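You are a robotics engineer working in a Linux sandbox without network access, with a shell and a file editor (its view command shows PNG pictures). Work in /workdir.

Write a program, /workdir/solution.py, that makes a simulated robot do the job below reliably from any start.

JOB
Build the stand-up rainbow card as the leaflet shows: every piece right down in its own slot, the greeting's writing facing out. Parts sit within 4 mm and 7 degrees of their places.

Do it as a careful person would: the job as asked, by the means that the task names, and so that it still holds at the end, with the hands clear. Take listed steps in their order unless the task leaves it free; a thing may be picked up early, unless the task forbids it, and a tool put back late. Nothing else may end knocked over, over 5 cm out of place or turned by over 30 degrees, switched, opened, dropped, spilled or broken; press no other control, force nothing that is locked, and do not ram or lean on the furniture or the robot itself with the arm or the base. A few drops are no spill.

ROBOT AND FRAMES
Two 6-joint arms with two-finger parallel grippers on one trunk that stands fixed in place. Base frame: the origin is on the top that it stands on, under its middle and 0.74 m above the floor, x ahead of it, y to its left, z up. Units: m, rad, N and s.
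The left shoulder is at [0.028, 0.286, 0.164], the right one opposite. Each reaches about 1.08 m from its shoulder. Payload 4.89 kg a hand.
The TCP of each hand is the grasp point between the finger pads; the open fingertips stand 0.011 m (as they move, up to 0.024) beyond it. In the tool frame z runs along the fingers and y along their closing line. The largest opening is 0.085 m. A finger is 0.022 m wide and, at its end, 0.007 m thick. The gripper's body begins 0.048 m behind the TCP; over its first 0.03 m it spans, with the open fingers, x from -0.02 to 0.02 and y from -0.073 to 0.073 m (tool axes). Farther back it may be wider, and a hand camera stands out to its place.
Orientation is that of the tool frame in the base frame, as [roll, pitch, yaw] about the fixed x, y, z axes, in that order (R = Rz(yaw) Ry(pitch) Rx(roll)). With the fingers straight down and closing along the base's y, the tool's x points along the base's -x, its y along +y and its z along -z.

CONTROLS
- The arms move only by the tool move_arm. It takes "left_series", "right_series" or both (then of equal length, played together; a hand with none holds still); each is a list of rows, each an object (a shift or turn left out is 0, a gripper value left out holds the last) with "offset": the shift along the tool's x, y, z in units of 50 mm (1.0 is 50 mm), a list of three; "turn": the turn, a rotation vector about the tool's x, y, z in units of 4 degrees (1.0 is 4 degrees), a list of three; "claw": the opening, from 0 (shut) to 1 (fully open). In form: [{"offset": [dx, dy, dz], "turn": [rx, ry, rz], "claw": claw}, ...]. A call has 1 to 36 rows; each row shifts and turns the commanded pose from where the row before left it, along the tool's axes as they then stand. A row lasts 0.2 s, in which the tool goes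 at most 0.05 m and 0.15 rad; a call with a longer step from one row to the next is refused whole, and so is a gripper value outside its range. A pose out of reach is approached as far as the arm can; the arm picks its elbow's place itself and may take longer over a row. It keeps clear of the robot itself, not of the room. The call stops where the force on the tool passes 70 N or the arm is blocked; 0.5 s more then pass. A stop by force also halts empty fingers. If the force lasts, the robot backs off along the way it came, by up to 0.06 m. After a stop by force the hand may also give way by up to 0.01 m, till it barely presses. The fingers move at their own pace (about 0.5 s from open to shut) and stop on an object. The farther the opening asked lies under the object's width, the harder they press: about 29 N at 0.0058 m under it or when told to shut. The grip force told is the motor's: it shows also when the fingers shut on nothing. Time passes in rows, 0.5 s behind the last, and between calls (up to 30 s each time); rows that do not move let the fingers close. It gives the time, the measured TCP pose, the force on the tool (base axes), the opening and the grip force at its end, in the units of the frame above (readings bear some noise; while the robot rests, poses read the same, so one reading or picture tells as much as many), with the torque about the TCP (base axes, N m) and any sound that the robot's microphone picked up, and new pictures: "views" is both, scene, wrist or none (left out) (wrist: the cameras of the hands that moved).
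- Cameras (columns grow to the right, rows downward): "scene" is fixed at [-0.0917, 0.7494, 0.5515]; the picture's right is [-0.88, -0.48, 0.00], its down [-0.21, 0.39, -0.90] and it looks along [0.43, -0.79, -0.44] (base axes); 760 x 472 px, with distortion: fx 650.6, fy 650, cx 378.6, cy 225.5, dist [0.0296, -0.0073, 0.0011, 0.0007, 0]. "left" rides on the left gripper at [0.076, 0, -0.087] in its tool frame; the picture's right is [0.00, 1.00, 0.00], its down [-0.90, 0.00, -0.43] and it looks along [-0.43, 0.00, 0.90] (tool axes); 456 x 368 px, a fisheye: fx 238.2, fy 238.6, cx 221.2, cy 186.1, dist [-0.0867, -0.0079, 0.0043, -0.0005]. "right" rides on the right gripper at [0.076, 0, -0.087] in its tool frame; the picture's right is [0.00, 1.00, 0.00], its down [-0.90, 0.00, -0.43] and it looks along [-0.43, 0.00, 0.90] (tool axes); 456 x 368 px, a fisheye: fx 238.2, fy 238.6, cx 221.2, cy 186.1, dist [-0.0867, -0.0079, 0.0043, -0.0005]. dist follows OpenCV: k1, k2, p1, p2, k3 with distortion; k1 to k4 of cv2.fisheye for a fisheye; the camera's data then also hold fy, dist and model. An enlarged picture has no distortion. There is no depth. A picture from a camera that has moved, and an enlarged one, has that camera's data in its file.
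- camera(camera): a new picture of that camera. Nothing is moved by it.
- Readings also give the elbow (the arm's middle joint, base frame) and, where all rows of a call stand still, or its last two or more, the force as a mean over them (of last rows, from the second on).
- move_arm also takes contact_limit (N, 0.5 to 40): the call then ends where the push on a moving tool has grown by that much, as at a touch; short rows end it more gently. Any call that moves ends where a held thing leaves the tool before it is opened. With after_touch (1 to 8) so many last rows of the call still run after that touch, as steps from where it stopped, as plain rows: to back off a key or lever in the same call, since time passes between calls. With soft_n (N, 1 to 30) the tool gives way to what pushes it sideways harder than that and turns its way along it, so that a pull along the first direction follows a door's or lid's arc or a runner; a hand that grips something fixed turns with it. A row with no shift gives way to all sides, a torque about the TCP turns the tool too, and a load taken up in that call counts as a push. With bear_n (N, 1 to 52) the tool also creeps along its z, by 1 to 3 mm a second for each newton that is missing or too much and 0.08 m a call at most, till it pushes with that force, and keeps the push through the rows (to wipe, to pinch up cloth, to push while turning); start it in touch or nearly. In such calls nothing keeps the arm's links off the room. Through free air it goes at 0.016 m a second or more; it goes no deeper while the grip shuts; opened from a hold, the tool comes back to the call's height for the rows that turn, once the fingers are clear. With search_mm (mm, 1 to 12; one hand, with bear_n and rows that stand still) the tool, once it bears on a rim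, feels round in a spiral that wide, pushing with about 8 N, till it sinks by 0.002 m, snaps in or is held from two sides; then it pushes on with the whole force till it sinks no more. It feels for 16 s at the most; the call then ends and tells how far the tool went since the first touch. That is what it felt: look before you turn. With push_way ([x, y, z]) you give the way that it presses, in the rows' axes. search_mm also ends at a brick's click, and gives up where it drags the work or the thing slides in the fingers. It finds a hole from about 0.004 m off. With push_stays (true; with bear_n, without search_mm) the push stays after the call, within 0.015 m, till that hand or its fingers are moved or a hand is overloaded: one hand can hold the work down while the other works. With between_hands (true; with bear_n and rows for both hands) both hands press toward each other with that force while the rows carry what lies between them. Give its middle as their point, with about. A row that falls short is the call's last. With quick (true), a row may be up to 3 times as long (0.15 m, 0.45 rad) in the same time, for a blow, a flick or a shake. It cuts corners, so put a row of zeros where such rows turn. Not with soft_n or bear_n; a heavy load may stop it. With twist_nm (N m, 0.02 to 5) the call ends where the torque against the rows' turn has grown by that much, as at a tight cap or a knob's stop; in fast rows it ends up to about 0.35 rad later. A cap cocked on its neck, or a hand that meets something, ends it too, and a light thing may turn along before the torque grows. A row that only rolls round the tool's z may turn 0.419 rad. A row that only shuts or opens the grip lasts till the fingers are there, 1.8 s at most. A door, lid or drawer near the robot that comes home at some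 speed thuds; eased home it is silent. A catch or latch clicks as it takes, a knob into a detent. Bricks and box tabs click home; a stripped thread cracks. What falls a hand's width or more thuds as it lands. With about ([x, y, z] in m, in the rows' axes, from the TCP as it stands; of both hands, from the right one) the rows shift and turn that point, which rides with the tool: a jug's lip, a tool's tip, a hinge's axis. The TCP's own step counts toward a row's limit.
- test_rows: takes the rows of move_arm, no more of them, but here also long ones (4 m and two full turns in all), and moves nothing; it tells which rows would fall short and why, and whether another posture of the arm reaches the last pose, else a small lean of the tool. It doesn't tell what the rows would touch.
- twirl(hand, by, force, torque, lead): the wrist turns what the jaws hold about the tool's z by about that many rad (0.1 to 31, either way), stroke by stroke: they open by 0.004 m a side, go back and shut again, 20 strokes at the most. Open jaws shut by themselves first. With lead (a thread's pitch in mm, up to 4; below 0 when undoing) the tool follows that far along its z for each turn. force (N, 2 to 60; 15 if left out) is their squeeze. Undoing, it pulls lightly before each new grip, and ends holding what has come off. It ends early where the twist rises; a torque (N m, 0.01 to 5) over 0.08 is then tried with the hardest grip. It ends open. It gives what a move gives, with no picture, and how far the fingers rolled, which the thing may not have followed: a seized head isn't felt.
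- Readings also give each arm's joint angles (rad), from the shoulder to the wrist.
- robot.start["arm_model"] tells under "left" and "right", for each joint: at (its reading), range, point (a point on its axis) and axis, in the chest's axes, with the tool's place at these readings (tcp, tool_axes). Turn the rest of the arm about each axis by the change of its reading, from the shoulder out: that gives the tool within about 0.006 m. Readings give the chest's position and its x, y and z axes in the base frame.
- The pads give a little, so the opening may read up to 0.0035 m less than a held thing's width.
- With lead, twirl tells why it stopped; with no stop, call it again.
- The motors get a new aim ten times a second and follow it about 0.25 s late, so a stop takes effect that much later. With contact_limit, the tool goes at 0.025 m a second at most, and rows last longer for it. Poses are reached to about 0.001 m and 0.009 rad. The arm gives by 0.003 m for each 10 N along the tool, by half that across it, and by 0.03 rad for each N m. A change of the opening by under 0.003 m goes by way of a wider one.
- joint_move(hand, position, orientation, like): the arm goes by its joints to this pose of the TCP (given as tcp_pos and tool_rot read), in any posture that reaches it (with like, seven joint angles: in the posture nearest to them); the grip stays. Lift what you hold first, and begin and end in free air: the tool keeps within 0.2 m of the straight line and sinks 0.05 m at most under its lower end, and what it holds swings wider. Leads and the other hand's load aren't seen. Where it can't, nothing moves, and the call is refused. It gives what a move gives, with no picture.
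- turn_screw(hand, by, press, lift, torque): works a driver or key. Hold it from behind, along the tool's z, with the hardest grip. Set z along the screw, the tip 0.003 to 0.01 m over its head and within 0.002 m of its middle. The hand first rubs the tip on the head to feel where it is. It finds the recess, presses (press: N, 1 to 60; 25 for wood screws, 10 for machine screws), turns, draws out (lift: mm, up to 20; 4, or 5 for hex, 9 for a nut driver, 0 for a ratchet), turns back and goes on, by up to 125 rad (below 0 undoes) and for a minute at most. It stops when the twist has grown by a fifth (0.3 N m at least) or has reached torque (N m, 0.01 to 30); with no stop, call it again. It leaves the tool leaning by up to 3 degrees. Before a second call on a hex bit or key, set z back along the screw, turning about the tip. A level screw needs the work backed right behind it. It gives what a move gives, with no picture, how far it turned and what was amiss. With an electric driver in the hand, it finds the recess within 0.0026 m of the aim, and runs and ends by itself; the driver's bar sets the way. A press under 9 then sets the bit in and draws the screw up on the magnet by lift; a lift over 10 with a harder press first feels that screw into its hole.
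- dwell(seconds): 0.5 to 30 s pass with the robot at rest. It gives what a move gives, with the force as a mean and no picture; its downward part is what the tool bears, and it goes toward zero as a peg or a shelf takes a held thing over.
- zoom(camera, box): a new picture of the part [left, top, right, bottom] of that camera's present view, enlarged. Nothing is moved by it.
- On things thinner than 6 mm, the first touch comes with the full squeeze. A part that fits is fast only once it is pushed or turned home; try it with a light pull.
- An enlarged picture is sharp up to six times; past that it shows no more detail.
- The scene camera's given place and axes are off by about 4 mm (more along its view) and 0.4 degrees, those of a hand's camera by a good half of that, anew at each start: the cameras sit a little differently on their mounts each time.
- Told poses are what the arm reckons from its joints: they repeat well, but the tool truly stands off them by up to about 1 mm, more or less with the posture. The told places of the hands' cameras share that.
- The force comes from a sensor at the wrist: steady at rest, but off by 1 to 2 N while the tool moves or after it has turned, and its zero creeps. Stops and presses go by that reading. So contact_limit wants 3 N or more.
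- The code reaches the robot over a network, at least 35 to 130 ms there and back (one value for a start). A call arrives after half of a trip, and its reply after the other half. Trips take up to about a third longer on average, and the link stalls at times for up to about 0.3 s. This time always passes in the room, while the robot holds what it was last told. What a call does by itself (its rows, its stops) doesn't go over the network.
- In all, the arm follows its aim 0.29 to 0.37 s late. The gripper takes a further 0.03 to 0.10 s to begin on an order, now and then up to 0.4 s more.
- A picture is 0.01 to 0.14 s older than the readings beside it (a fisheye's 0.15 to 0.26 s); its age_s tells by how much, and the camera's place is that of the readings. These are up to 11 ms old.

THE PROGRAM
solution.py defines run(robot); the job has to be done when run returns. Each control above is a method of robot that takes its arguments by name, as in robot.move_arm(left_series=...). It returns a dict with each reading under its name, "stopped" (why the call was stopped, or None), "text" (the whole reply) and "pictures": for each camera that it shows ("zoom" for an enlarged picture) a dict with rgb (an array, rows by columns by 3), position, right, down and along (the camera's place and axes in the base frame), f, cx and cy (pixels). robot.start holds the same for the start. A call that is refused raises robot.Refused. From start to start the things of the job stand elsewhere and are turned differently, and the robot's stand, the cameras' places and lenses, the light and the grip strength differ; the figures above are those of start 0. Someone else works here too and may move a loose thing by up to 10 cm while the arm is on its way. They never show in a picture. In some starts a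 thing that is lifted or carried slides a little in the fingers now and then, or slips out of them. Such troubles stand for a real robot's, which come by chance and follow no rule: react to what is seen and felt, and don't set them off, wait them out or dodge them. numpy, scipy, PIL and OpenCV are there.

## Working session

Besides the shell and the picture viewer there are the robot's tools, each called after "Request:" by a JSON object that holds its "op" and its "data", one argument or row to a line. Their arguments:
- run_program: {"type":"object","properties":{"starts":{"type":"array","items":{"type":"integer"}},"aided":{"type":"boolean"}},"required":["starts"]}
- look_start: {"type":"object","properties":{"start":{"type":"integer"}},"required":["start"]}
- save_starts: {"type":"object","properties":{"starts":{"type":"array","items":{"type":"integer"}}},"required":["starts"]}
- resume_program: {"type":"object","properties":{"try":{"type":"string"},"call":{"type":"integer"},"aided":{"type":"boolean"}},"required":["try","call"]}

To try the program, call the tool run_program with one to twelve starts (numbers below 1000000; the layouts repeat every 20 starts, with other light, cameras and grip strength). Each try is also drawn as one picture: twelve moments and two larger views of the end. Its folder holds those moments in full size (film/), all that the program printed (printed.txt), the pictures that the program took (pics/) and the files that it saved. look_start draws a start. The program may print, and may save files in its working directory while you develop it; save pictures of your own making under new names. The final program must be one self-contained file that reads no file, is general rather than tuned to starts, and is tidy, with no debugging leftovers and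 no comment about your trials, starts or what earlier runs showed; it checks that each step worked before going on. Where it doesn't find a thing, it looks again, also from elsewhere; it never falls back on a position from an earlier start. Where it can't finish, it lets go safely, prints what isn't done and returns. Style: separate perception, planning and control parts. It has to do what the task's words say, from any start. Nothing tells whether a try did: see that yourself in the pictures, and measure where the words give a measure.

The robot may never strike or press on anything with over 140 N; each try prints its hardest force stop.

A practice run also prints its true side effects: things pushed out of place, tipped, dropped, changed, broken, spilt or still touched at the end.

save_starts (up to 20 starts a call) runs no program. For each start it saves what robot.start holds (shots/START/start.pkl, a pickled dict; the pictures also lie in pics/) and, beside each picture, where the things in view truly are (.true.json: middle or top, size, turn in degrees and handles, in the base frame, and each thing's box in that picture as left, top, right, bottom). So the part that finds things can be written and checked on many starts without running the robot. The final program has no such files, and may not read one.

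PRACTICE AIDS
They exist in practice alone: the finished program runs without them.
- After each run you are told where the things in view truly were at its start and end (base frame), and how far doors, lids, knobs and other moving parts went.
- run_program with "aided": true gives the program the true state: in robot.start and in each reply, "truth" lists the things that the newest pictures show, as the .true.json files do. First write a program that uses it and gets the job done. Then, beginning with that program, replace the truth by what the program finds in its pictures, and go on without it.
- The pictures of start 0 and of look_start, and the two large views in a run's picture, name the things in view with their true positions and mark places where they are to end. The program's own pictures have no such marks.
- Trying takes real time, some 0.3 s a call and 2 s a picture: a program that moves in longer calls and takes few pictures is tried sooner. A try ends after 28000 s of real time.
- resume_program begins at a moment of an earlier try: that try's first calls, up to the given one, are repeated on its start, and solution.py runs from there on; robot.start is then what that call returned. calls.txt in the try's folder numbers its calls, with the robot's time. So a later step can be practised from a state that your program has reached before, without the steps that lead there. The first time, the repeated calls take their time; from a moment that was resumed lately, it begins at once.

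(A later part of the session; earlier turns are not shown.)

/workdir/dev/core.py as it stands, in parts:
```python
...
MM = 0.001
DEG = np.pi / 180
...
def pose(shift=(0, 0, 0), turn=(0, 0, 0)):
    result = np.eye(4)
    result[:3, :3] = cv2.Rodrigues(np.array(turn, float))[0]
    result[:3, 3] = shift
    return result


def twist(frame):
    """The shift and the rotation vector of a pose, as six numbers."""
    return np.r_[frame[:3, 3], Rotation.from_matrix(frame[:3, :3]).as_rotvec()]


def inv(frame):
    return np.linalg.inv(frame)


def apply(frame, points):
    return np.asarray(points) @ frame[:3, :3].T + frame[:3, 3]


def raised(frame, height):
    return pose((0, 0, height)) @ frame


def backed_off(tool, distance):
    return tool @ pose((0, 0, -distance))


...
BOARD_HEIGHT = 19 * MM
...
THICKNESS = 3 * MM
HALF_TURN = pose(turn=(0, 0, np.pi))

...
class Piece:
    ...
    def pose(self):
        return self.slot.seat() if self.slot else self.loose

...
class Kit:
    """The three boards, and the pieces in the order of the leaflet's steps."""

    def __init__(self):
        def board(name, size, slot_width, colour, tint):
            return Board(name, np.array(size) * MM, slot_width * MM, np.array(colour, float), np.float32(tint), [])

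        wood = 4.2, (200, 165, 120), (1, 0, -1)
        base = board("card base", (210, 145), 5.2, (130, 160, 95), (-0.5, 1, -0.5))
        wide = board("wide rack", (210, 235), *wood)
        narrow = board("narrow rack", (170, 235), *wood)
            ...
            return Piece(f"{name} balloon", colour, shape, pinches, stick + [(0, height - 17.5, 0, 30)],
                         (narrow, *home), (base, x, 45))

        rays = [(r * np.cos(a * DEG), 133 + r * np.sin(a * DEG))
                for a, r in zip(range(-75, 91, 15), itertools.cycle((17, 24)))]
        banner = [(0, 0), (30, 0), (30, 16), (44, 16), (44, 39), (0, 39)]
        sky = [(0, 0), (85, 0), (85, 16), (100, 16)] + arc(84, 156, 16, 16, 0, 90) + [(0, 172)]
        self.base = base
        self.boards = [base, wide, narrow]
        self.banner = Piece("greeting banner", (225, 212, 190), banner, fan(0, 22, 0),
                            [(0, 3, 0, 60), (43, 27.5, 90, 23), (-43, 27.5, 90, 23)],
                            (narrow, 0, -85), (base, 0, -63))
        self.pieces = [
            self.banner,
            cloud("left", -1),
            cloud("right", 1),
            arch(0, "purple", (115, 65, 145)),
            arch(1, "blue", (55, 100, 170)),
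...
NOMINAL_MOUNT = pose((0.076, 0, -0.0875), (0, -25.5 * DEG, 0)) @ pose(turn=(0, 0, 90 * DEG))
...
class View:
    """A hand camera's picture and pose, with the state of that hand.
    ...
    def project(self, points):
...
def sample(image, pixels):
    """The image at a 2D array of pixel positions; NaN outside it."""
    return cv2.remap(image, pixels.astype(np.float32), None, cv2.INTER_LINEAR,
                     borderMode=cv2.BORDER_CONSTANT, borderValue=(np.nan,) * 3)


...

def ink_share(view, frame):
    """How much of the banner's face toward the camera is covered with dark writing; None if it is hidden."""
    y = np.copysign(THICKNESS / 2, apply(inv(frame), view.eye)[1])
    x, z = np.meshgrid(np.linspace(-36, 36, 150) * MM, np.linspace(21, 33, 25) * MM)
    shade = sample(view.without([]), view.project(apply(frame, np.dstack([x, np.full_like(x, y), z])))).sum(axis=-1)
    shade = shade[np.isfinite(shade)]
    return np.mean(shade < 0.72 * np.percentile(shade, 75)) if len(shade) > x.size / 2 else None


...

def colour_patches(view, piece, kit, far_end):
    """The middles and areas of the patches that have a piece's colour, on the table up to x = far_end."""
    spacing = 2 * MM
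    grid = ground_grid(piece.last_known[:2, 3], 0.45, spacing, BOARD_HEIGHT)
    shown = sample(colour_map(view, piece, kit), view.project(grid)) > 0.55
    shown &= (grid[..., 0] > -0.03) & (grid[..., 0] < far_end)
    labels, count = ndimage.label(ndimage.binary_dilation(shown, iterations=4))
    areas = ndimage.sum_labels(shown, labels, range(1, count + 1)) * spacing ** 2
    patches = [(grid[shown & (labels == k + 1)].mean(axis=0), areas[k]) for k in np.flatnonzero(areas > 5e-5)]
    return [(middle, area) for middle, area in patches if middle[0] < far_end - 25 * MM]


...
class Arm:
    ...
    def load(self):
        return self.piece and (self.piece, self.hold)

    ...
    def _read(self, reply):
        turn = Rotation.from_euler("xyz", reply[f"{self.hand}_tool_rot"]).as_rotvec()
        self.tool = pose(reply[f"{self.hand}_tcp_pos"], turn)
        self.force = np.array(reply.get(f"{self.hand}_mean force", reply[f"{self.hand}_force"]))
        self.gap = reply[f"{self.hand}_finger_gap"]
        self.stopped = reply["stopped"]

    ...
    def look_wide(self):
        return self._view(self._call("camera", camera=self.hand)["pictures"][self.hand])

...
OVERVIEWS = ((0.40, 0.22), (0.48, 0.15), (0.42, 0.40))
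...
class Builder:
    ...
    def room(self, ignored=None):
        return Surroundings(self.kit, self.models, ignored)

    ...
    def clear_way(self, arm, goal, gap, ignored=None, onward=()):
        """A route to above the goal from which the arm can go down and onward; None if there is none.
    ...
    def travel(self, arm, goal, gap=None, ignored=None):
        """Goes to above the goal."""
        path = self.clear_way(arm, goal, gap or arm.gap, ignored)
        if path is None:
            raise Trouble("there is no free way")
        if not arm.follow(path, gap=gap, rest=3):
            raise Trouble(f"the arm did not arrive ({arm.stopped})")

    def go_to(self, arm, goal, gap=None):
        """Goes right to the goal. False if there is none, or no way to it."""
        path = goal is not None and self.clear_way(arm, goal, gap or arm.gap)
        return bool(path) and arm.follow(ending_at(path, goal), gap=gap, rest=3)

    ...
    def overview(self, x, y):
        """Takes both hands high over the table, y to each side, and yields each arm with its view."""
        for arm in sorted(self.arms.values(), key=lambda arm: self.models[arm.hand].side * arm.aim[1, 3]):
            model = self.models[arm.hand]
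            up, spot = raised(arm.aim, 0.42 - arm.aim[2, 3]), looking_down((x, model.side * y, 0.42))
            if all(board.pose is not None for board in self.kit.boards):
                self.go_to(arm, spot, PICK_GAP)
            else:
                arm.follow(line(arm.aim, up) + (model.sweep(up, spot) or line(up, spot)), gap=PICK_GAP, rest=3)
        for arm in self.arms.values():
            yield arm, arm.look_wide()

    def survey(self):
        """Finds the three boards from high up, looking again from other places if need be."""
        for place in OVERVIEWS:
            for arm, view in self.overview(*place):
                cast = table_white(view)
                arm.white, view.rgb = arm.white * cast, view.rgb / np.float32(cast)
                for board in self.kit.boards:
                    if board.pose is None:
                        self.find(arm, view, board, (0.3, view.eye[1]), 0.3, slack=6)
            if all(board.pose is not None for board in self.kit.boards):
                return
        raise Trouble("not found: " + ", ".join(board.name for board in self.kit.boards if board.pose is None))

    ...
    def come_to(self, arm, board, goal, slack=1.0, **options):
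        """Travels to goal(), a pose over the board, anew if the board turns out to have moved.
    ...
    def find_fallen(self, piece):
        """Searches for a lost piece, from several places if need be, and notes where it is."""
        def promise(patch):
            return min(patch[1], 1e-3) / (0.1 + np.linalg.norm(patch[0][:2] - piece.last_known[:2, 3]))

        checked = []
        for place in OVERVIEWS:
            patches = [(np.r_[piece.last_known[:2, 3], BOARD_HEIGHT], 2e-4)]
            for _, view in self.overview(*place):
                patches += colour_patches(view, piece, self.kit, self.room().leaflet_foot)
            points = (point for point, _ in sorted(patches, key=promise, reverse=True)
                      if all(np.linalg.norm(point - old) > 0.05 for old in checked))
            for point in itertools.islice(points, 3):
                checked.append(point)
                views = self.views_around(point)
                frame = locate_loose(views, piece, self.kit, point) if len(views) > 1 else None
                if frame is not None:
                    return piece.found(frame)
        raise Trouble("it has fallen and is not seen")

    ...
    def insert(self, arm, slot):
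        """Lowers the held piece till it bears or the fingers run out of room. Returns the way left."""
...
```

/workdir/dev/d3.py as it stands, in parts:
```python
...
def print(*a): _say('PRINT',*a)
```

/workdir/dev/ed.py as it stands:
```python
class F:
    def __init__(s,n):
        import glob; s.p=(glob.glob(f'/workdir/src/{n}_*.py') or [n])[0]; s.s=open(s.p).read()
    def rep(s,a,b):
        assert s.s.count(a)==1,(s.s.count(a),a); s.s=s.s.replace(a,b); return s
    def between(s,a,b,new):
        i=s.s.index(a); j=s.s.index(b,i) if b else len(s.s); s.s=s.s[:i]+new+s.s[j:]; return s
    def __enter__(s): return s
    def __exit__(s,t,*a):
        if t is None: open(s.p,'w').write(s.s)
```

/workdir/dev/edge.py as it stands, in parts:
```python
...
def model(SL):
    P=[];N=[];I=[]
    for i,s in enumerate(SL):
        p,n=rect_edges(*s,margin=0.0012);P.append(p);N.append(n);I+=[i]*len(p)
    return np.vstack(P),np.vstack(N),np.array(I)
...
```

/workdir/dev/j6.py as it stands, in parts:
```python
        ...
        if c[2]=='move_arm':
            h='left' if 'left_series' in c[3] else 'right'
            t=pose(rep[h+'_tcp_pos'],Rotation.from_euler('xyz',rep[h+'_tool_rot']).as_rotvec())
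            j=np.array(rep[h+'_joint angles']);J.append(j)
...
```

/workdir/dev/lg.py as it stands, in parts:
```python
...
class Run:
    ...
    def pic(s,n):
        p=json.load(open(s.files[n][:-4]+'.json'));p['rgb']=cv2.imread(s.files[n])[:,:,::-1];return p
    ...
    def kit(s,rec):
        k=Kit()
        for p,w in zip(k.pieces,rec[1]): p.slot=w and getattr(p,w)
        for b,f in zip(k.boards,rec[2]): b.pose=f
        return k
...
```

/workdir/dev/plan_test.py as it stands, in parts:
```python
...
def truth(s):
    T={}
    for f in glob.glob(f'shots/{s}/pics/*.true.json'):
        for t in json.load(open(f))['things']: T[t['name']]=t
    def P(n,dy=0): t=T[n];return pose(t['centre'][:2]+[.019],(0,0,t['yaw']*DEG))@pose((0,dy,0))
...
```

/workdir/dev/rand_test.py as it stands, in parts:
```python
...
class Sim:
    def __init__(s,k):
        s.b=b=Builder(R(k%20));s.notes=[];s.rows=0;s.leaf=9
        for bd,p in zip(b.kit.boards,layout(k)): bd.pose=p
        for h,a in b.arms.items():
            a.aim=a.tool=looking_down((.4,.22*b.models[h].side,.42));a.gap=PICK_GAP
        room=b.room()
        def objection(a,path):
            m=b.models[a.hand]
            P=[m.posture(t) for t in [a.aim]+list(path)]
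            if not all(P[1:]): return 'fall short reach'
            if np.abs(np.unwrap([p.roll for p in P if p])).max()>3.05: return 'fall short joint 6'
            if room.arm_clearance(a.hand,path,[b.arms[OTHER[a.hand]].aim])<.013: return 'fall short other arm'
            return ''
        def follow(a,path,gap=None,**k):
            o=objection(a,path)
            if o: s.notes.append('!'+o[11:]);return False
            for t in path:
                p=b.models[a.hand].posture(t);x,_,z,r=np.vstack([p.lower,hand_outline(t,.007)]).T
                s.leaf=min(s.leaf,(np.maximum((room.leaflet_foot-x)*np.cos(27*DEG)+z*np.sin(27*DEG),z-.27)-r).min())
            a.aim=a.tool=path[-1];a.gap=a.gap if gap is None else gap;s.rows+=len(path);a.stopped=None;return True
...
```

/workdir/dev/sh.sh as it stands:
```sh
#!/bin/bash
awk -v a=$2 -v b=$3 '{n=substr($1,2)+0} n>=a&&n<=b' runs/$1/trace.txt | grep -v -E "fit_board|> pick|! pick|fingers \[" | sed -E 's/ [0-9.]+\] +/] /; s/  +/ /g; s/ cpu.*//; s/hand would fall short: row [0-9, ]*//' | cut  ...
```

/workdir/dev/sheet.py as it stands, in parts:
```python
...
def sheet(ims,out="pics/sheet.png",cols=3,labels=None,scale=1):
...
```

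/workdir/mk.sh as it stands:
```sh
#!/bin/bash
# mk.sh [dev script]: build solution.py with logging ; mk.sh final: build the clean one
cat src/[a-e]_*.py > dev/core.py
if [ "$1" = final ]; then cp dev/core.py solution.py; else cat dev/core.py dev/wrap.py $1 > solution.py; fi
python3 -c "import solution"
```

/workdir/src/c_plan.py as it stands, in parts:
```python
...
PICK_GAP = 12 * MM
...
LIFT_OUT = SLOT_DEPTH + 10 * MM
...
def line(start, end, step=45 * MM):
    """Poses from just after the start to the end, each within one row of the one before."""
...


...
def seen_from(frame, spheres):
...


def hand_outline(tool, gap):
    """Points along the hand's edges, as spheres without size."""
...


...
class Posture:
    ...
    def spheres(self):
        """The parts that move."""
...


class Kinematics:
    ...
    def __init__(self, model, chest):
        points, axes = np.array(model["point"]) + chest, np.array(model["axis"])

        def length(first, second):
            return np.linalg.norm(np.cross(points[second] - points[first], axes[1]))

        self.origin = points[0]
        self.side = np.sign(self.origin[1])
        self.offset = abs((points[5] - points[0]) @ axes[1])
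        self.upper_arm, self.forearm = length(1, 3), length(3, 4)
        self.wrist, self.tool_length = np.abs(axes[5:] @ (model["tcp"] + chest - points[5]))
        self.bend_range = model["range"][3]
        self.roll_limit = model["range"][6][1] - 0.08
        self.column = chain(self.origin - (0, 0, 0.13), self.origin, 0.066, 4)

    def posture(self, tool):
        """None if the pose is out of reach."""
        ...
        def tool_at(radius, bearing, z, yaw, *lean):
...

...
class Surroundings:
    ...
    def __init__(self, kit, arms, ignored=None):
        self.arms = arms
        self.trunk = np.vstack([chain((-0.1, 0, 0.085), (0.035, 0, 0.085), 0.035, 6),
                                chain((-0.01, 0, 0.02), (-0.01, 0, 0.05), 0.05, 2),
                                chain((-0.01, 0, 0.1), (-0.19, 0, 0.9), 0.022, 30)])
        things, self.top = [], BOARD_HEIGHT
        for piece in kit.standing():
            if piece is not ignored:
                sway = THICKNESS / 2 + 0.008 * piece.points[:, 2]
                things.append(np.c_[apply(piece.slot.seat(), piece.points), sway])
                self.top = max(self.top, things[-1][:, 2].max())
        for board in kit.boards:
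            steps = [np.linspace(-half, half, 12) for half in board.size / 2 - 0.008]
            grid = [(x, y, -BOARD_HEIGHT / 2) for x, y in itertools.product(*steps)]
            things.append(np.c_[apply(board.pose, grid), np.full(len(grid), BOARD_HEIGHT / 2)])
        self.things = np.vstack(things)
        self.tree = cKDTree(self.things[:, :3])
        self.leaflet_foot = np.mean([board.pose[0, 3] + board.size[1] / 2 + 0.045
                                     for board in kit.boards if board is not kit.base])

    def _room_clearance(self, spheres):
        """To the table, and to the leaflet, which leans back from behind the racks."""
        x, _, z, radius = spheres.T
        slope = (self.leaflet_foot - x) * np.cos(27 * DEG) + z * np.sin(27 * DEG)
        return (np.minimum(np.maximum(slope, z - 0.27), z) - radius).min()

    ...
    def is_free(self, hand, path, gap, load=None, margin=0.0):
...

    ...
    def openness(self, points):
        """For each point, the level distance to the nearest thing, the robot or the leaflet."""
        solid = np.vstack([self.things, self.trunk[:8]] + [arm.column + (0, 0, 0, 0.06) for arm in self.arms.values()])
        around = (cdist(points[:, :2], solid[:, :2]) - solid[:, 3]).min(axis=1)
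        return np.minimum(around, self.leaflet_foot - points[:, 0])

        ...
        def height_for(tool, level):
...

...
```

```bash
cd /workdir && sed -i 's/\[6\]\[1\] - 0.08/[6][1] - 0.045/' src/c_plan.py && ./mk.sh && cat dev/sheet.py && cat > /tmp/t.py <<'E'
import sys; sys.path.insert(0,'/workdir/dev')
from lg import *
ims=[]
for name in ('20:15','20:9','20:17','20:22','20:26','19:18'):
    r=Run(name)
    for n in [n for n,c in r.calls.items() if c[2]=='camera'][:2]:
        ims.append(np.ascontiguousarray(r.pic(n)['rgb'][:,:,::-1]))
cv2.imwrite('pics/sheet.png',cv2.resize(np.vstack([np.hstack(ims[i:i+4]) for i in (0,4,8)]),None,fx=.8,fy=.8,interpolation=cv2.INTER_AREA))
E
python3 /tmp/t.py
```

```text
import sys,pickle,cv2,numpy as np
def sheet(ims,out="pics/sheet.png",cols=3,labels=None,scale=1):
    H=max(i.shape[0] for i in ims);W=max(i.shape[1] for i in ims)
    rows=(len(ims)+cols-1)//cols
    S=np.zeros((rows*H,cols*W,3),np.uint8)
    for k,i in enumerate(ims):
        i=np.ascontiguousarray(i).copy()
        if labels: cv2.putText(i,str(labels[k]),(3,14),0,0.5,(0,255,255),1)
        S[k//cols*H:k//cols*H+i.shape[0],k%cols*W:k%cols*W+i.shape[1]]=i
    if scale!=1: S=cv2.resize(S,None,fx=scale,fy=scale,interpolation=cv2.INTER_AREA if scale<1 else cv2.INTER_CUBIC)
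    cv2.imwrite(out,S)
if __name__=='__main__':
    L=pickle.load(open(sys.argv[1]+'/log.pkl','rb'))
    tags=sys.argv[3:]
    L=[l for l in L if (not tags or l['tag'] in tags)]
    for l in L: print(l['tag'],l['box'],l['pic']['rgb'].shape,l['pic']['f'],l['pic']['cx'],l['pic']['cy'])
    sheet([l['pic']['rgb'][:,:,::-1] for l in L],'pics/sheet.png',int(sys.argv[2]),[l['tag'] for l in L])
```

View /workdir/pics/sheet.png

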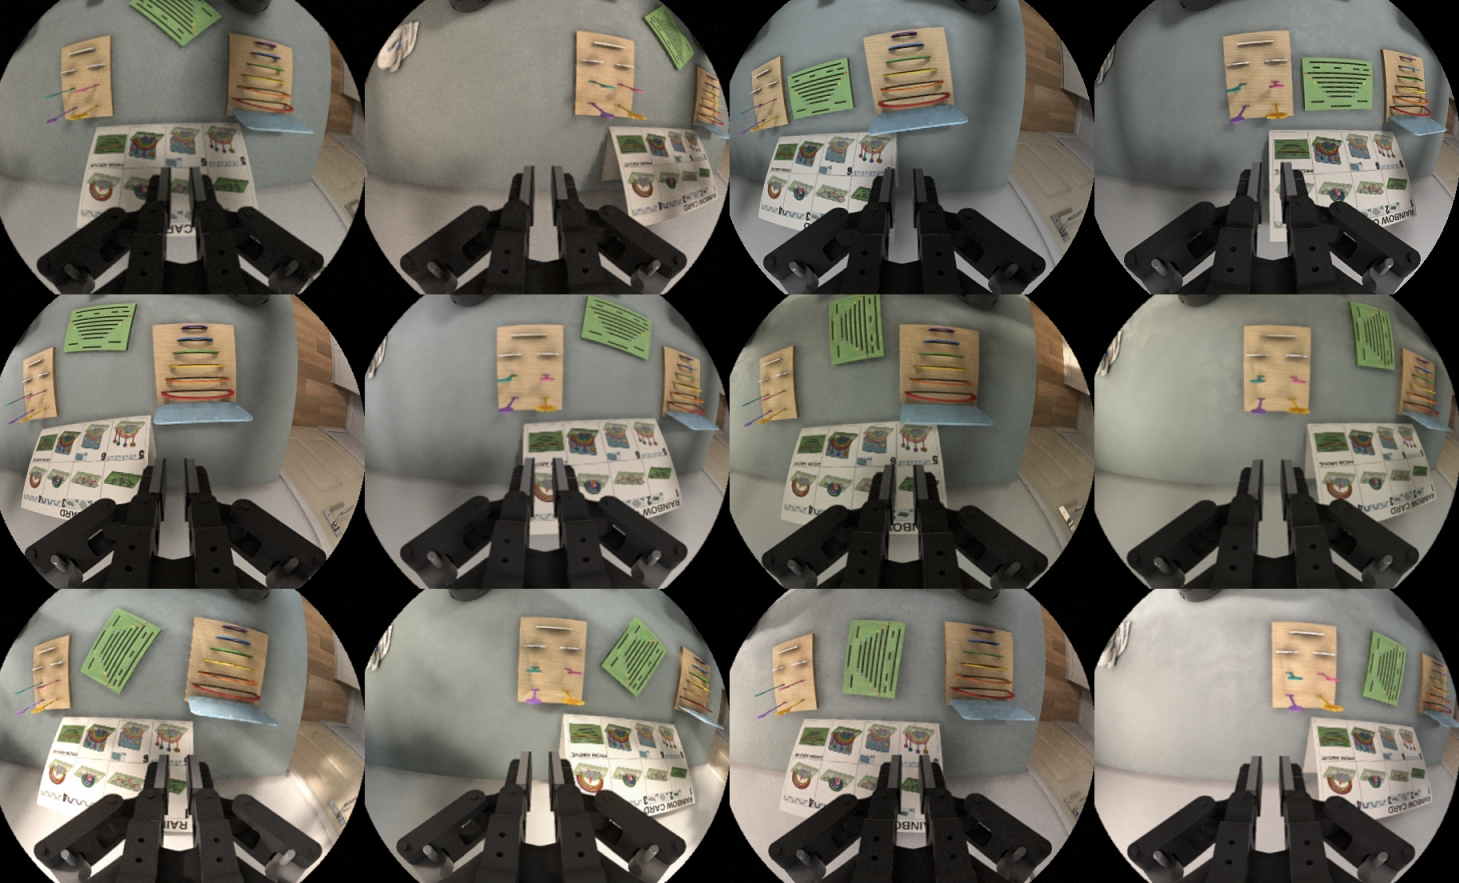

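```bash
cd /workdir && cat > /tmp/e.py <<'E'
import sys; sys.path.insert(0,'/workdir/dev')
from ed import F
with F('a') as f:
    f.rep('''    """The three boards, and the pieces in the order of the leaflet's steps."""
''','''    """The three boards, the leaflet's place, and the pieces in the order of the leaflet's steps."""
''')
    f.rep('''        self.boards = [base, wide, narrow]
''','''        self.racks = [wide, narrow]
        self.boards = [base, wide, narrow]
        self.leaflet = None
''')
with F('b') as f:
    f.rep('''def ink_share(''','''def locate_leaflet(views, racks):
    """A frame on the leaflet's lower edge, which is the plainest pale edge on the table behind the racks."""
    behind = np.mean([apply(rack.pose, (0, rack.size[1] / 2, -BOARD_HEIGHT)) for rack in racks], axis=0)
    sides = [[(x, y, 0) for y in np.linspace(-0.12, 0.12, 40)] for x in (-3 * MM, 3 * MM)]

    def contrast(frame):
        paleness = [sample(view.rgb, view.project(apply(frame, sides))).min(axis=-1) for view in views]
        return np.nansum(np.tanh(10 * np.diff(np.log1p(paleness), axis=1)))

    return max((pose(behind + (x * MM, 0, 0), (0, 0, yaw * DEG)) for x in range(4, 90, 2) for yaw in range(-8, 9)),
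               key=contrast)


def ink_share(''')
    f.rep('''def colour_patches(view, piece, kit, far_end):
    """The middles and areas of the patches that have a piece's colour, on the table up to x = far_end."""
    spacing = 2 * MM
''','''def colour_patches(view, piece, kit):
    """The middles and areas of the patches that have a piece's colour, on the table before the leaflet."""
    spacing, far_end = 2 * MM, kit.leaflet[0, 3]
''')
with F('c') as f:
    f.rep('''        self.arms = arms
''','''        self.arms, self.leaflet = arms, kit.leaflet
''')
    f.between('''        self.leaflet_foot = np.mean''','''
    def _room_clearance''','')
    f.rep('''        x, _, z, radius = spheres.T
        slope = (self.leaflet_foot - x) * np.cos(27 * DEG) + z * np.sin(27 * DEG)
''','''        x, _, z, radius = seen_from(self.leaflet, spheres).T
        slope = z * np.sin(LEAFLET_LEAN) - x * np.cos(LEAFLET_LEAN)
''')
    f.rep("z - 0.27), z)","z - LEAFLET_HEIGHT), z)")
    f.rep("self.leaflet_foot - points[:, 0]","-apply(inv(self.leaflet), points)[:, 0]")
with F('a') as f:
    f.rep('''HALF_TURN =''','''LEAFLET_HEIGHT = 0.27
LEAFLET_LEAN = 27 * DEG
HALF_TURN =''')
with F('e') as f:
    f.rep('''            if all(board.pose is not None for board in self.kit.boards):
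                self.go_to(arm, spot, PICK_GAP)''','''            if self.kit.leaflet is not None:
                self.go_to(arm, spot, PICK_GAP)''')
    f.rep('''        """Takes both hands high over the table, y to each side, and yields each arm with its view."""''','''        """Takes both hands high over the table, y to each side. Returns each arm's view."""''')
    f.rep('''        for arm in self.arms.values():
            yield arm, arm.look_wide()
''','''        return {arm: arm.look_wide() for arm in self.arms.values()}
''')
    f.rep('''        """Finds the three boards from high up, looking again from other places if need be."""
        for place in OVERVIEWS:
            for arm, view in self.overview(*place):
''','''        """Finds the boards and the leaflet from high up, looking again from other places if need be."""
        for place in OVERVIEWS:
            views = self.overview(*place)
            for arm, view in views.items():
''')
    f.rep('''            if all(board.pose is not None for board in self.kit.boards):
                return
''','''            if all(board.pose is not None for board in self.kit.boards):
                self.kit.leaflet = locate_leaflet(views.values(), self.kit.racks)
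                return
''')
    f.rep('''            for _, view in self.overview(*place):
                patches += colour_patches(view, piece, self.kit, self.room().leaflet_foot)''','''            for view in self.overview(*place).values():
                patches += colour_patches(view, piece, self.kit)''')
    f.rep('''        if all(board.pose is not None for board in self.kit.boards):
            for hand''','''        if self.kit.leaflet is not None:
            for hand''')
with F('/workdir/dev/rand_test.py') as f:
    f.rep('''bd.pose=p
''','''bd.pose=p
        b.kit.leaflet=pose((b.kit.boards[1].pose[0,3]+.155,0,0))
''')
    f.rep("room.leaflet_foot","room.leaflet[0,3]")
E
python3 /tmp/e.py && ./mk.sh && cat > /tmp/t.py <<'E'
import sys; sys.path.insert(0,'/workdir/dev')
from lg import *
from plan_test import truth
for d in sorted(glob.glob('runs/01[89]_*')+glob.glob('runs/02[01]*')):
    name=d.split('/')[1].replace('_start',':');k=int(name.split(':')[1])%20
    r=Run(name);V=[]
    for n in [n for n,c in r.calls.items() if c[2]=='camera'][:2]:
        c=r.calls[n];h=c[3]['camera'];rep=r.calls[2][4]
        t=pose(rep[h+'_tcp_pos'],Rotation.from_euler('xyz',rep[h+'_tool_rot']).as_rotvec())
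        V.append(View(r.pic(n),t@NOMINAL_MOUNT,np.ones(3),t,.012))
    K=Kit()
    for b,p in zip(K.boards,truth(k)): b.pose=p
    f=locate_leaflet(V,K.racks)
    L=[t for g in glob.glob(f'shots/{k}/pics/*.true.json') for t in json.load(open(g))['things'] if 'leaf' in t['name']][0]
    print(name,'%.0f %.0f;'%(apply(inv(f),L['centre'])[0]*1e3,np.degrees(twist(f)[5])-90-L['yaw']),end=' ')
E
python3 /tmp/t.py
```

```text
018:10 119 -4; 018:11 137 -2; 018:12 117 7; 018:13 43 -8; 018:14 71 2; 018:15 41 4; 018:4 108 6; 018:5 51 -2; 018:7 78 -4; 018:8 92 9; 019:1 96 0; 019:15 99 -1; 019:16 94 0; 019:17 97 0; 019:18 97 0; 019:19 93 1; 019:3 97 0; 019:5 94 -1; 019:8 99 -1; 019:9 97 0; 020:15 99 -1; 020:17 97 0; 020:20 95 0; 020:22 95 1; 020:25 94 -1; 020:26 98 0; 020:35 96 0; 020:9 97 0; 021:0 97 0; 021:16 96 0; 021:2 95 1; 021:9 97 0; 
```

```bash
cd /workdir && sed -i "s/rep=r.calls\[2\]\[4\]/rep=[q[4] for m,q in r.calls.items() if m<n and q[2]=='move_arm'][-1]/; s#glob.glob('runs/01\[89\]_\*')+glob.glob('runs/02\[01\]\*')#glob.glob('runs/01[458]_*')#" /tmp/t.py && python3 /tmp/t.py; echo; dev/sh.sh 022_start16 876 888 190 | head -30; dev/sh.sh 022_start4 505 540 150 | head -50
```

```text
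014:13 95 0; 014:6 96 0; 015:0 97 0; 015:1 94 0; 015:2 93 0; 015:3 98 1; 018:10 93 0; 018:11 98 0; 018:12 99 0; 018:13 93 0; 018:14 99 0; 018:15 99 -1; 018:4 97 0; 018:5 95 0; 018:7 93 0; 018:8 99 -1; 
[877] move l 21 [ 67.5 -34. 249.3] F [0.71, 3.65, 0.77] gap 0.012 0.1 
[878] overlap teal balloon -> 0.7460
[878] locate_loose teal balloon -> [ 167.68 -244.74 0.35 809.11 -1656.1 -1628.93]
[879] choose_grip teal balloon -> (Grip(left x0 side1.0 lean-90 w18), False)
[881] move l 29 [ 161.2 -239.5 57.7] F [0.76, 1.32, -0.31] gap 0.0319 0.1 
[882] move l 8 4 [ 160.3 -239.6 28.9] F [-0.2, -0.1, 0.5] gap 0.0319 0.2 
[883] move l 12 4 [ 160.1 -239.9 24.8] F [-0.1, -0.8, 0.1] gap 0.0319 0.1 stopped in row 6 (left hand): TOUCH
[884] move l 8 [ 160.7 -239.6 28.1] F [-0.84, 0.82, 3.99] gap 0.0151 0.0 stopped in row 6 (left hand): the force on the tool passed its limit at 70 N (the readings are from after the stop); 
[885] move l 7 8 [ 161. -239. 51.5] F [1.3, 0.0, 0.0] gap 0.0151 0.0 
[885] pick teal balloon -> left
[885] > hand_over left
[887] move l 24 [438. 351.2 417.7] F [0.8, -1.6, -1.2] gap 0.0151 0.1 

[505] move r 3 [350.3 -45.4 382.9] F [-1.57, 0.37, 0.56] gap 0.0264 0.1 
[506] move r 6 [ 360.8 -139.2 486.1] F [-2.15, 0.06, 0.91] gap 0.0264 0.1 
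[506] > measure_hold left
[508] move l 13 [359.8 80. 421.3] F [0.35, 1.12, -1.1] gap 0.0029 32.0 
[510] move r 14 [360.7 -79.4 439.4] F [-1.14, 0.82, -0.59] gap 0.0264 0.0 
[511] face_on [-1.58 -0. 2.66 0. 30.08 -0. ] 0.936046511627907
[511] hand_over -> left
[511] > place left card base
[513] move r 34 [ 65.6 -804. 423.7] F [-1.7, 3.7, -3.4] gap 0.0264 0.0 
[514] TEST left (row 16: the arm would meet the other arm; short by 0.01 m and 0.07 rad; another posture of the arm reaches the last pose)
[516] move r 6 [ 64.7 -802.2 621.5] F [-1.4, 3.8, -3.8] gap 0.0264 0.2 
[518] move l 25 [ 166.3 -130.1 262.3] F [2.72, 4.87, -1.51] gap 0.0029 32.1 
[519] edge_on [-0. 0.09 0. -0.16 -0. 0.08]
[520] move l 11 [ 167. -130.2 99.9] F [2.85, 5.0, -2.17] gap 0.0029 32.5 
[522] move l 10 3.5 [ 168.1 -130.6 79.6] F [-0.06, 0.27, 0.12] gap 0.0029 31.7 
[523] move l 8 3.5 [ 168.2 -130.7 79.5] F [0.19, -0.07, -0.38] gap 0.0029 32.1 
[524] move l 8 3.5 [ 169. -130.9 79.5] F [0.2, -0.02, 0.23] gap 0.0029 32.2 
[524] align -> True
[525] move l 5 4 [ 168.8 -131. 78.6] F [0.01, -0.26, -0.02] gap 0.0029 32.4 
[526] move l 9 8 [ 168.8 -131. 78.5] F [-0.1, -0.1, -0.03] gap 0.0029 31.9 
[527] move l 8 6 [ 168.8 -131. 78.5] F [-0.06, 0.02, -0.09] gap 0.0029 32.1 
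[527] insert -> 0.0166
[528] move l 9 [ 169.2 -130.1 100. ] F [-0.32, -0.08, -0.6] gap 0.0029 32.2 
[528] > measure_hold left
[530] move l 22 [361.3 79.7 420.5] F [-0.3, 0.08, -0.03] gap 0.0029 32.1 
[532] move r 36 [358.6 -79.6 437.7] F [-0.91, 1.1, -0.53] gap 0.0264 0.1 
[533] move r 1 [359. -79.1 438.5] F [-1.1, 0.9, -0.8] gap 0.0264 0.2 
[534] face_on [-0.29 0. -0.9 -0. 14.31 0. ] 0.9883720930232558
[536] move r 34 [ 64.1 -804.9 419.8] F [-1.3, 3.4, -2.6] gap 0.0264 0.0 
[537] TEST left (row 12: the arm would meet the other arm; short by 0.017 m and 0.07 rad; another posture of the arm reaches the last pose)
[539] move r 6 [ 64. -804. 620.3] F [-1.8, 3.2, -3.1] gap 0.0264 0.0 
```

```bash
cd /workdir && grep -i -h "force" runs/022_start16/printed.txt runs/022_start16/calls.txt | grep -v "changed by as much" | head -5 | cut -c1-300; python3 - <<'E'
import sys; sys.path.insert(0,'/workdir/dev')
from lg import *
print(Run('22:16').calls[884][4]['text'][:900])
for d in sorted(glob.glob('runs/02[12]*')):
    r=Run(d.split('/')[1].replace('_start',':'))
    for n,c in r.calls.items():
        if 'bear_n' in c[3]:
            h='left' if 'left_series' in c[3] else 'right';a,b=r.calls[n-1][4],c[4]
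            print(d[5:],n,'z %.1f -> %.1f gap %.1f -> %.1f Fz %.1f'%(a[h+'_tcp_pos'][2]*1e3,b[h+'_tcp_pos'][2]*1e3,a[h+'_finger_gap']*1e3,b[h+'_finger_gap']*1e3,b[h+'_force'][2]))
E
```

```text
time_s: 1594.7
left_tcp_pos: [0.1607, -0.2396, 0.0281]
left_tool_rot: [-3.102, -0.004, 2.515]
left_force: [-1.8, -0.2, 3.9]
left_mean force: [-0.84, 0.82, 3.99]
left_ft_torque: [0.06, -0.09, -0.01]
left_finger_gap: 0.0151
left_finger_force: 0.0
left_joint angles: [1.204, 0.606, 0.0, 1.642, 2.267, 1.534, 0.578]
left_elbow: [0.1398, 0.1923, 0.5139]
right_tcp_pos: [0.0634, -0.8049, 0.4176]
right_tool_rot: [3.138, 0.002, 1.225]
right_force: [-0.2, -2.4, -0.6]
right_mean force: [-0.44, -2.53, -0.63]
right_ft_torque: [0.35, -0.11, -0.01]
right_finger_gap: 0.0115
right_finger_force: 0.0
right_joint angles: [-1.92, -0.29, 0.0, 1.634, 1.346, 1.567, -0.003]
right_elbow: [0.108, -0.308, 0.571]
left joints allow a turn about the tool's z of: [3.491, -2.443]
chest position: [-0.0, 0.0001, 0.1642]
chest axes: [[1.0, 0.0, 0.0], [0.0, 1.0, 0.0], [0.0, 0.0, 1.0]]
stops so far: 1, the hardest at 70 N
stop
021_start0 342 z 27.0 -> 27.1 gap 26.0 -> 0.0 Fz 2.6
021_start0 366 z 26.7 -> 26.8 gap 26.0 -> 0.0 Fz 3.5
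021_start0 405 z 26.8 -> 26.8 gap 26.0 -> 0.0 Fz 3.1
021_start0 429 z 26.9 -> 26.9 gap 26.0 -> 0.0 Fz 2.8
021_start0 781 z 24.2 -> 24.2 gap 19.9 -> 6.1 Fz 2.7
021_start16 232 z 26.3 -> 26.5 gap 26.0 -> 12.4 Fz 2.9
021_start16 927 z 25.1 -> 24.9 gap 19.9 -> 6.0 Fz 3.0
021_start16 1750 z 25.1 -> 25.4 gap 19.9 -> 6.0 Fz 3.0
021_start16 1778 z 25.0 -> 24.5 gap 19.9 -> 6.0 Fz 5.5
021_start2 229 z 27.7 -> 27.8 gap 27.4 -> 15.8 Fz 3.4
021_start2 268 z 23.9 -> 24.2 gap 27.7 -> 15.8 Fz 3.1
021_start2 875 z 23.9 -> 23.9 gap 20.2 -> 6.1 Fz 2.8
021_start2 966 z 26.9 -> 26.7 gap 20.2 -> 0.0 Fz 2.4
021_start2 990 z 26.8 -> 26.7 gap 20.2 -> 0.0 Fz 2.3
021_start2 1012 z 26.1 -> 26.4 gap 20.2 -> 0.0 Fz 3.1
021_start2 1036 z 27.4 -> 26.9 gap 19.4 -> 0.0 Fz 4.8
021_start2 1058 z 26.9 -> 26.3 gap 20.2 -> 0.0 Fz 2.9
021_start2 1080 z 24.1 -> 24.5 gap 19.4 -> 6.1 Fz 3.5
021_start9 660 z 21.9 -> 23.7 gap 47.9 -> 34.0 Fz 3.2
021_start9 755 z 44.1 -> 43.6 gap 26.9 -> 15.0 Fz 1.9
021_start9 854 z 37.4 -> 36.8 gap 25.8 -> 12.2 Fz 3.2
022_start16 104 z 16.0 -> 20.4 gap 74.4 -> 59.5 Fz 2.8
022_start16 136 z 22.5 -> 24.1 gap 47.5 -> 34.0 Fz 2.5
022_start16 440 z 28.5 -> 29.8 gap 26.8 -> 13.9 Fz 4.2
022_start16 537 z 43.2 -> 44.0 gap 26.0 -> 12.4 Fz 1.1
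022_start16 608 z 46.1 -> 45.4 gap 26.8 -> 14.4 Fz 3.2
022_start16 729 z 27.1 -> 27.1 gap 19.9 -> 6.0 Fz 3.0
022_start16 838 z 34.1 -> 37.6 gap 43.9 -> 29.3 Fz 5.1
022_start16 884 z 24.8 -> 28.1 gap 31.9 -> 15.1 Fz 3.9
022_start16 1020 z 24.3 -> 25.2 gap 31.9 -> 18.0 Fz 3.0
022_start2 98 z 39.9 -> 42.0 gap 49.0 -> 33.8 Fz 2.4
022_start2 199 z 43.0 -> 44.1 gap 25.9 -> 12.2 Fz 2.7
022_start2 326 z 42.7 -> 43.9 gap 25.9 -> 13.0 Fz 2.8
022_start2 543 z 24.0 -> 24.0 gap 20.2 -> 6.1 Fz 0.6
022_start2 635 z 42.2 -> 43.8 gap 20.2 -> 6.1 Fz 2.2
022_start4 74 z 45.1 -> 46.0 gap 36.8 -> 23.2 Fz 3.9
022_start4 119 z 24.8 -> 25.5 gap 37.1 -> 0.0 Fz 2.7
022_start4 143 z 26.1 -> 26.9 gap 36.8 -> 22.7 Fz 2.4
022_start4 291 z 38.5 -> 46.4 gap 65.6 -> 0.0 Fz 5.5
022_start4 339 z 43.9 -> 45.5 gap 47.7 -> 33.9 Fz 2.3
022_start4 368 z 22.3 -> 27.2 gap 47.7 -> 0.0 Fz 3.1
022_start4 392 z 22.2 -> 24.2 gap 48.8 -> 33.9 Fz 3.5
022_start4 495 z 42.0 -> 42.4 gap 25.9 -> 12.5 Fz 2.2
022_start7 110 z 22.1 -> 24.1 gap 48.0 -> 34.4 Fz 3.1
022_start7 206 z 27.3 -> 26.8 gap 26.0 -> 12.4 Fz 2.0
022_start7 345 z 42.8 -> 42.6 gap 26.0 -> 12.8 Fz 3.0
022_start9 103 z 25.5 -> 26.6 gap 37.7 -> 22.8 Fz 0.4
022_start9 202 z 43.1 -> 44.8 gap 47.9 -> 34.0 Fz 2.4
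022_start9 232 z 21.3 -> 22.9 gap 47.9 -> 34.0 Fz 3.4
022_start9 322 z 42.7 -> 43.2 gap 25.5 -> 12.9 Fz 3.4
022_start9 426 z 46.2 -> 45.3 gap 26.9 -> 14.3 Fz 2.9
022_start9 531 z 45.1 -> 44.7 gap 26.9 -> 14.3 Fz 2.8
022_start9 632 z 44.6 -> 45.6 gap 32.3 -> 18.0 Fz 3.4
```

```bash
cd /workdir && cat > /tmp/e.py <<'E'
import sys; sys.path.insert(0,'/workdir/dev')
from ed import F
with F('c') as f:
    f.rep('''        self.roll_limit = model["range"][6][1] - 0.045
''','''        self.roll_limit = model["range"][6][1]
''')
    f.rep('''    def sweep(self''','''    def reaches(self, path):
        postures = [self.posture(tool) for tool in path]
        return all(postures) and np.abs(np.unwrap([each.roll for each in postures])).max() < self.roll_limit

    def sweep(self''')
    f.rep('''            path = [tool_at(*values) for values in np.linspace(first, last, count + 1)]
            postures = [self.posture(tool) for tool in path[1:]]
            if all(postures) and np.abs(np.unwrap([p.roll for p in postures])).max() < self.roll_limit:
                return path[1:]
''','''            path = [tool_at(*values) for values in np.linspace(first, last, count + 1)[1:]]
            if self.reaches(path):
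                return path
''')
    f.rep("abs(posture.roll) > self.arms[hand].roll_limit:","abs(posture.roll) > self.arms[hand].roll_limit - 0.045:")
    f.rep('''        def height_for(tool, level):
            lowest = hand_outline(tool, gap)[:, 2].min()
            if load:
                lowest = min(lowest, apply(tool @ load[1], load[0].points)[:, 2].min())
            return max(level - lowest, 0.0)

        levels = np.arange(self.top + 0.03, 0.04, -0.035)
        lifts = [sorted({height_for(tool, level) for level in levels}) for tool in (start, goal)]
        for leaving, arriving in sorted(itertools.product(*lifts), key=sum, reverse=True):
            up, over = raised(start, leaving), raised(goal, arriving)
            if not (self.arms[hand].posture(up) and self.arms[hand].posture(over)):
                continue
            across''','''        def lifts(tool):
            lowest = hand_outline(tool, gap)[:, 2].min()
            if load:
                lowest = min(lowest, apply(tool @ load[1], load[0].points)[:, 2].min())
            heights = np.unique(np.maximum(np.arange(self.top + 0.03, 0.04, -0.035) - lowest, 0))
            return [height for height in heights if self.arms[hand].reaches(line(tool, raised(tool, height)))]

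        for leaving, arriving in sorted(itertools.product(lifts(start) or [0], lifts(goal)), key=sum, reverse=True):
            up, over = raised(start, leaving), raised(goal, arriving)
            across''')
    f.rep('''        if not all(room.is_free(hand, [tool], PICK_GAP) for hand, tool in tools.items()):
''','''        if not all(room.is_free(hand, line(backed_off(tool, 0.18), tool), PICK_GAP) for hand, tool in tools.items()):
''')
with F('e') as f:
    f.rep('''    def travel(self, arm, goal, gap=None, ignored=None):
        """Goes to above the goal."""
        path = self.clear_way(arm, goal, gap or arm.gap, ignored)
''','''    def travel(self, arm, goal, gap=None, ignored=None, depth=0.0):
        """Goes to above the goal, with room to go on down to that depth under it."""
        path = self.clear_way(arm, goal, gap or arm.gap, ignored, [raised(goal, -depth)] * 2)
''')
    f.rep('''            self.come_to(arm, slot.board, hover)
''','''            self.come_to(arm, slot.board, hover, depth=LIFT_OUT + 8 * MM)
''')
E
python3 /tmp/e.py && ./mk.sh && export OMP_NUM_THREADS=1; (timeout 570 python3 dev/rand_test.py 0 40 > /tmp/a.txt 2>&1 & timeout 570 python3 dev/rand_test.py 60 100 > /tmp/b.txt 2>&1; wait; cat /tmp/a.txt /tmp/b.txt | wc -l; cat /tmp/a.txt /tmp/b.txt | grep -E 'FAIL|RELAY|\[|!|Error'| cut -c1-260)
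```

```text
80
18 ok (0.33 0.13 -8) leaf 18 r0 r4 r4 r0 l0 l0 l0 l33 l40RELAY r0 r0 r0 r0 l0 12
23 FAIL (0.16 -0.02 -71) leaf 110 r0 l4RELAY [left cloud: it could not be passed t] l4RELAY [left cloud: it could not be passed t] r4RELAY [left cloud: it could not be passed t] 4
31 ok (0.27 0.10 -27) leaf 26 r0 r4 r4 r25 r0 l0 l0 l33 l40RELAY r0 r0 r0 r0 l0 12
35 ok (0.37 -0.04 -180) leaf 29 r0 r4 r4 l0 l0 l0 l0 r33 l40RELAY r0 r0 r0 r0 l0 14
36 ok (0.23 0.05 -81) leaf 77 r0 r4 r4 r0 r0 l0 l0 l33 l40RELAY r0 r0 r0 r0 l0 12
65 ok (0.36 0.05 -45) leaf 18 r0 r4 r4 l0 l0 l0 l0 l33 l40RELAY r0 r0 r0 r0 l0 11
66 ok (0.34 0.18 -3) leaf 18 r0 r4 r4 r0 l0 l0 l0 l33 l40RELAY r0 r0 r0 r0 l0 13
67 ok (0.24 0.01 35) leaf 69 r0 r4 r4 r0 l0 l0 l0 l33 l40RELAY r0 r0 r0 r0 l0 13
76 ok (0.30 0.04 120) leaf 52 r0 r4 r4 l0 l0 l0 l0 l33 l40RELAY r0 r0 r0 r0 l0 12
81 ok (0.36 0.11 -20) leaf 53 r0 r4 r4 r0 l0 l0 l0 l33RELAY l40RELAY r0 r0 r0 r0 l0 14
83 ok (0.26 -0.02 -57) leaf 67 r0 r4 r4 r0 l0 l0 l0 l33 l40RELAY r0 r0 r0 r0 l0 11
88 ok (0.26 0.13 -15) leaf 29 r0 r4 r4 r25 r0 r0 l0 l33 l40RELAY r0 r0 r0 r0 l0 13
94 ok (0.31 0.03 -61) leaf 49 r0 r4 r4 l0 l0 l0 l0 l33 l40RELAY r0 r0 r0 r0 l0 11
99 ok (0.28 0.14 -79) leaf 55 r0 r4 r4 r15 r0 l0 l0 l33 l40RELAY r0 r0 r0 r0 l0 13
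```

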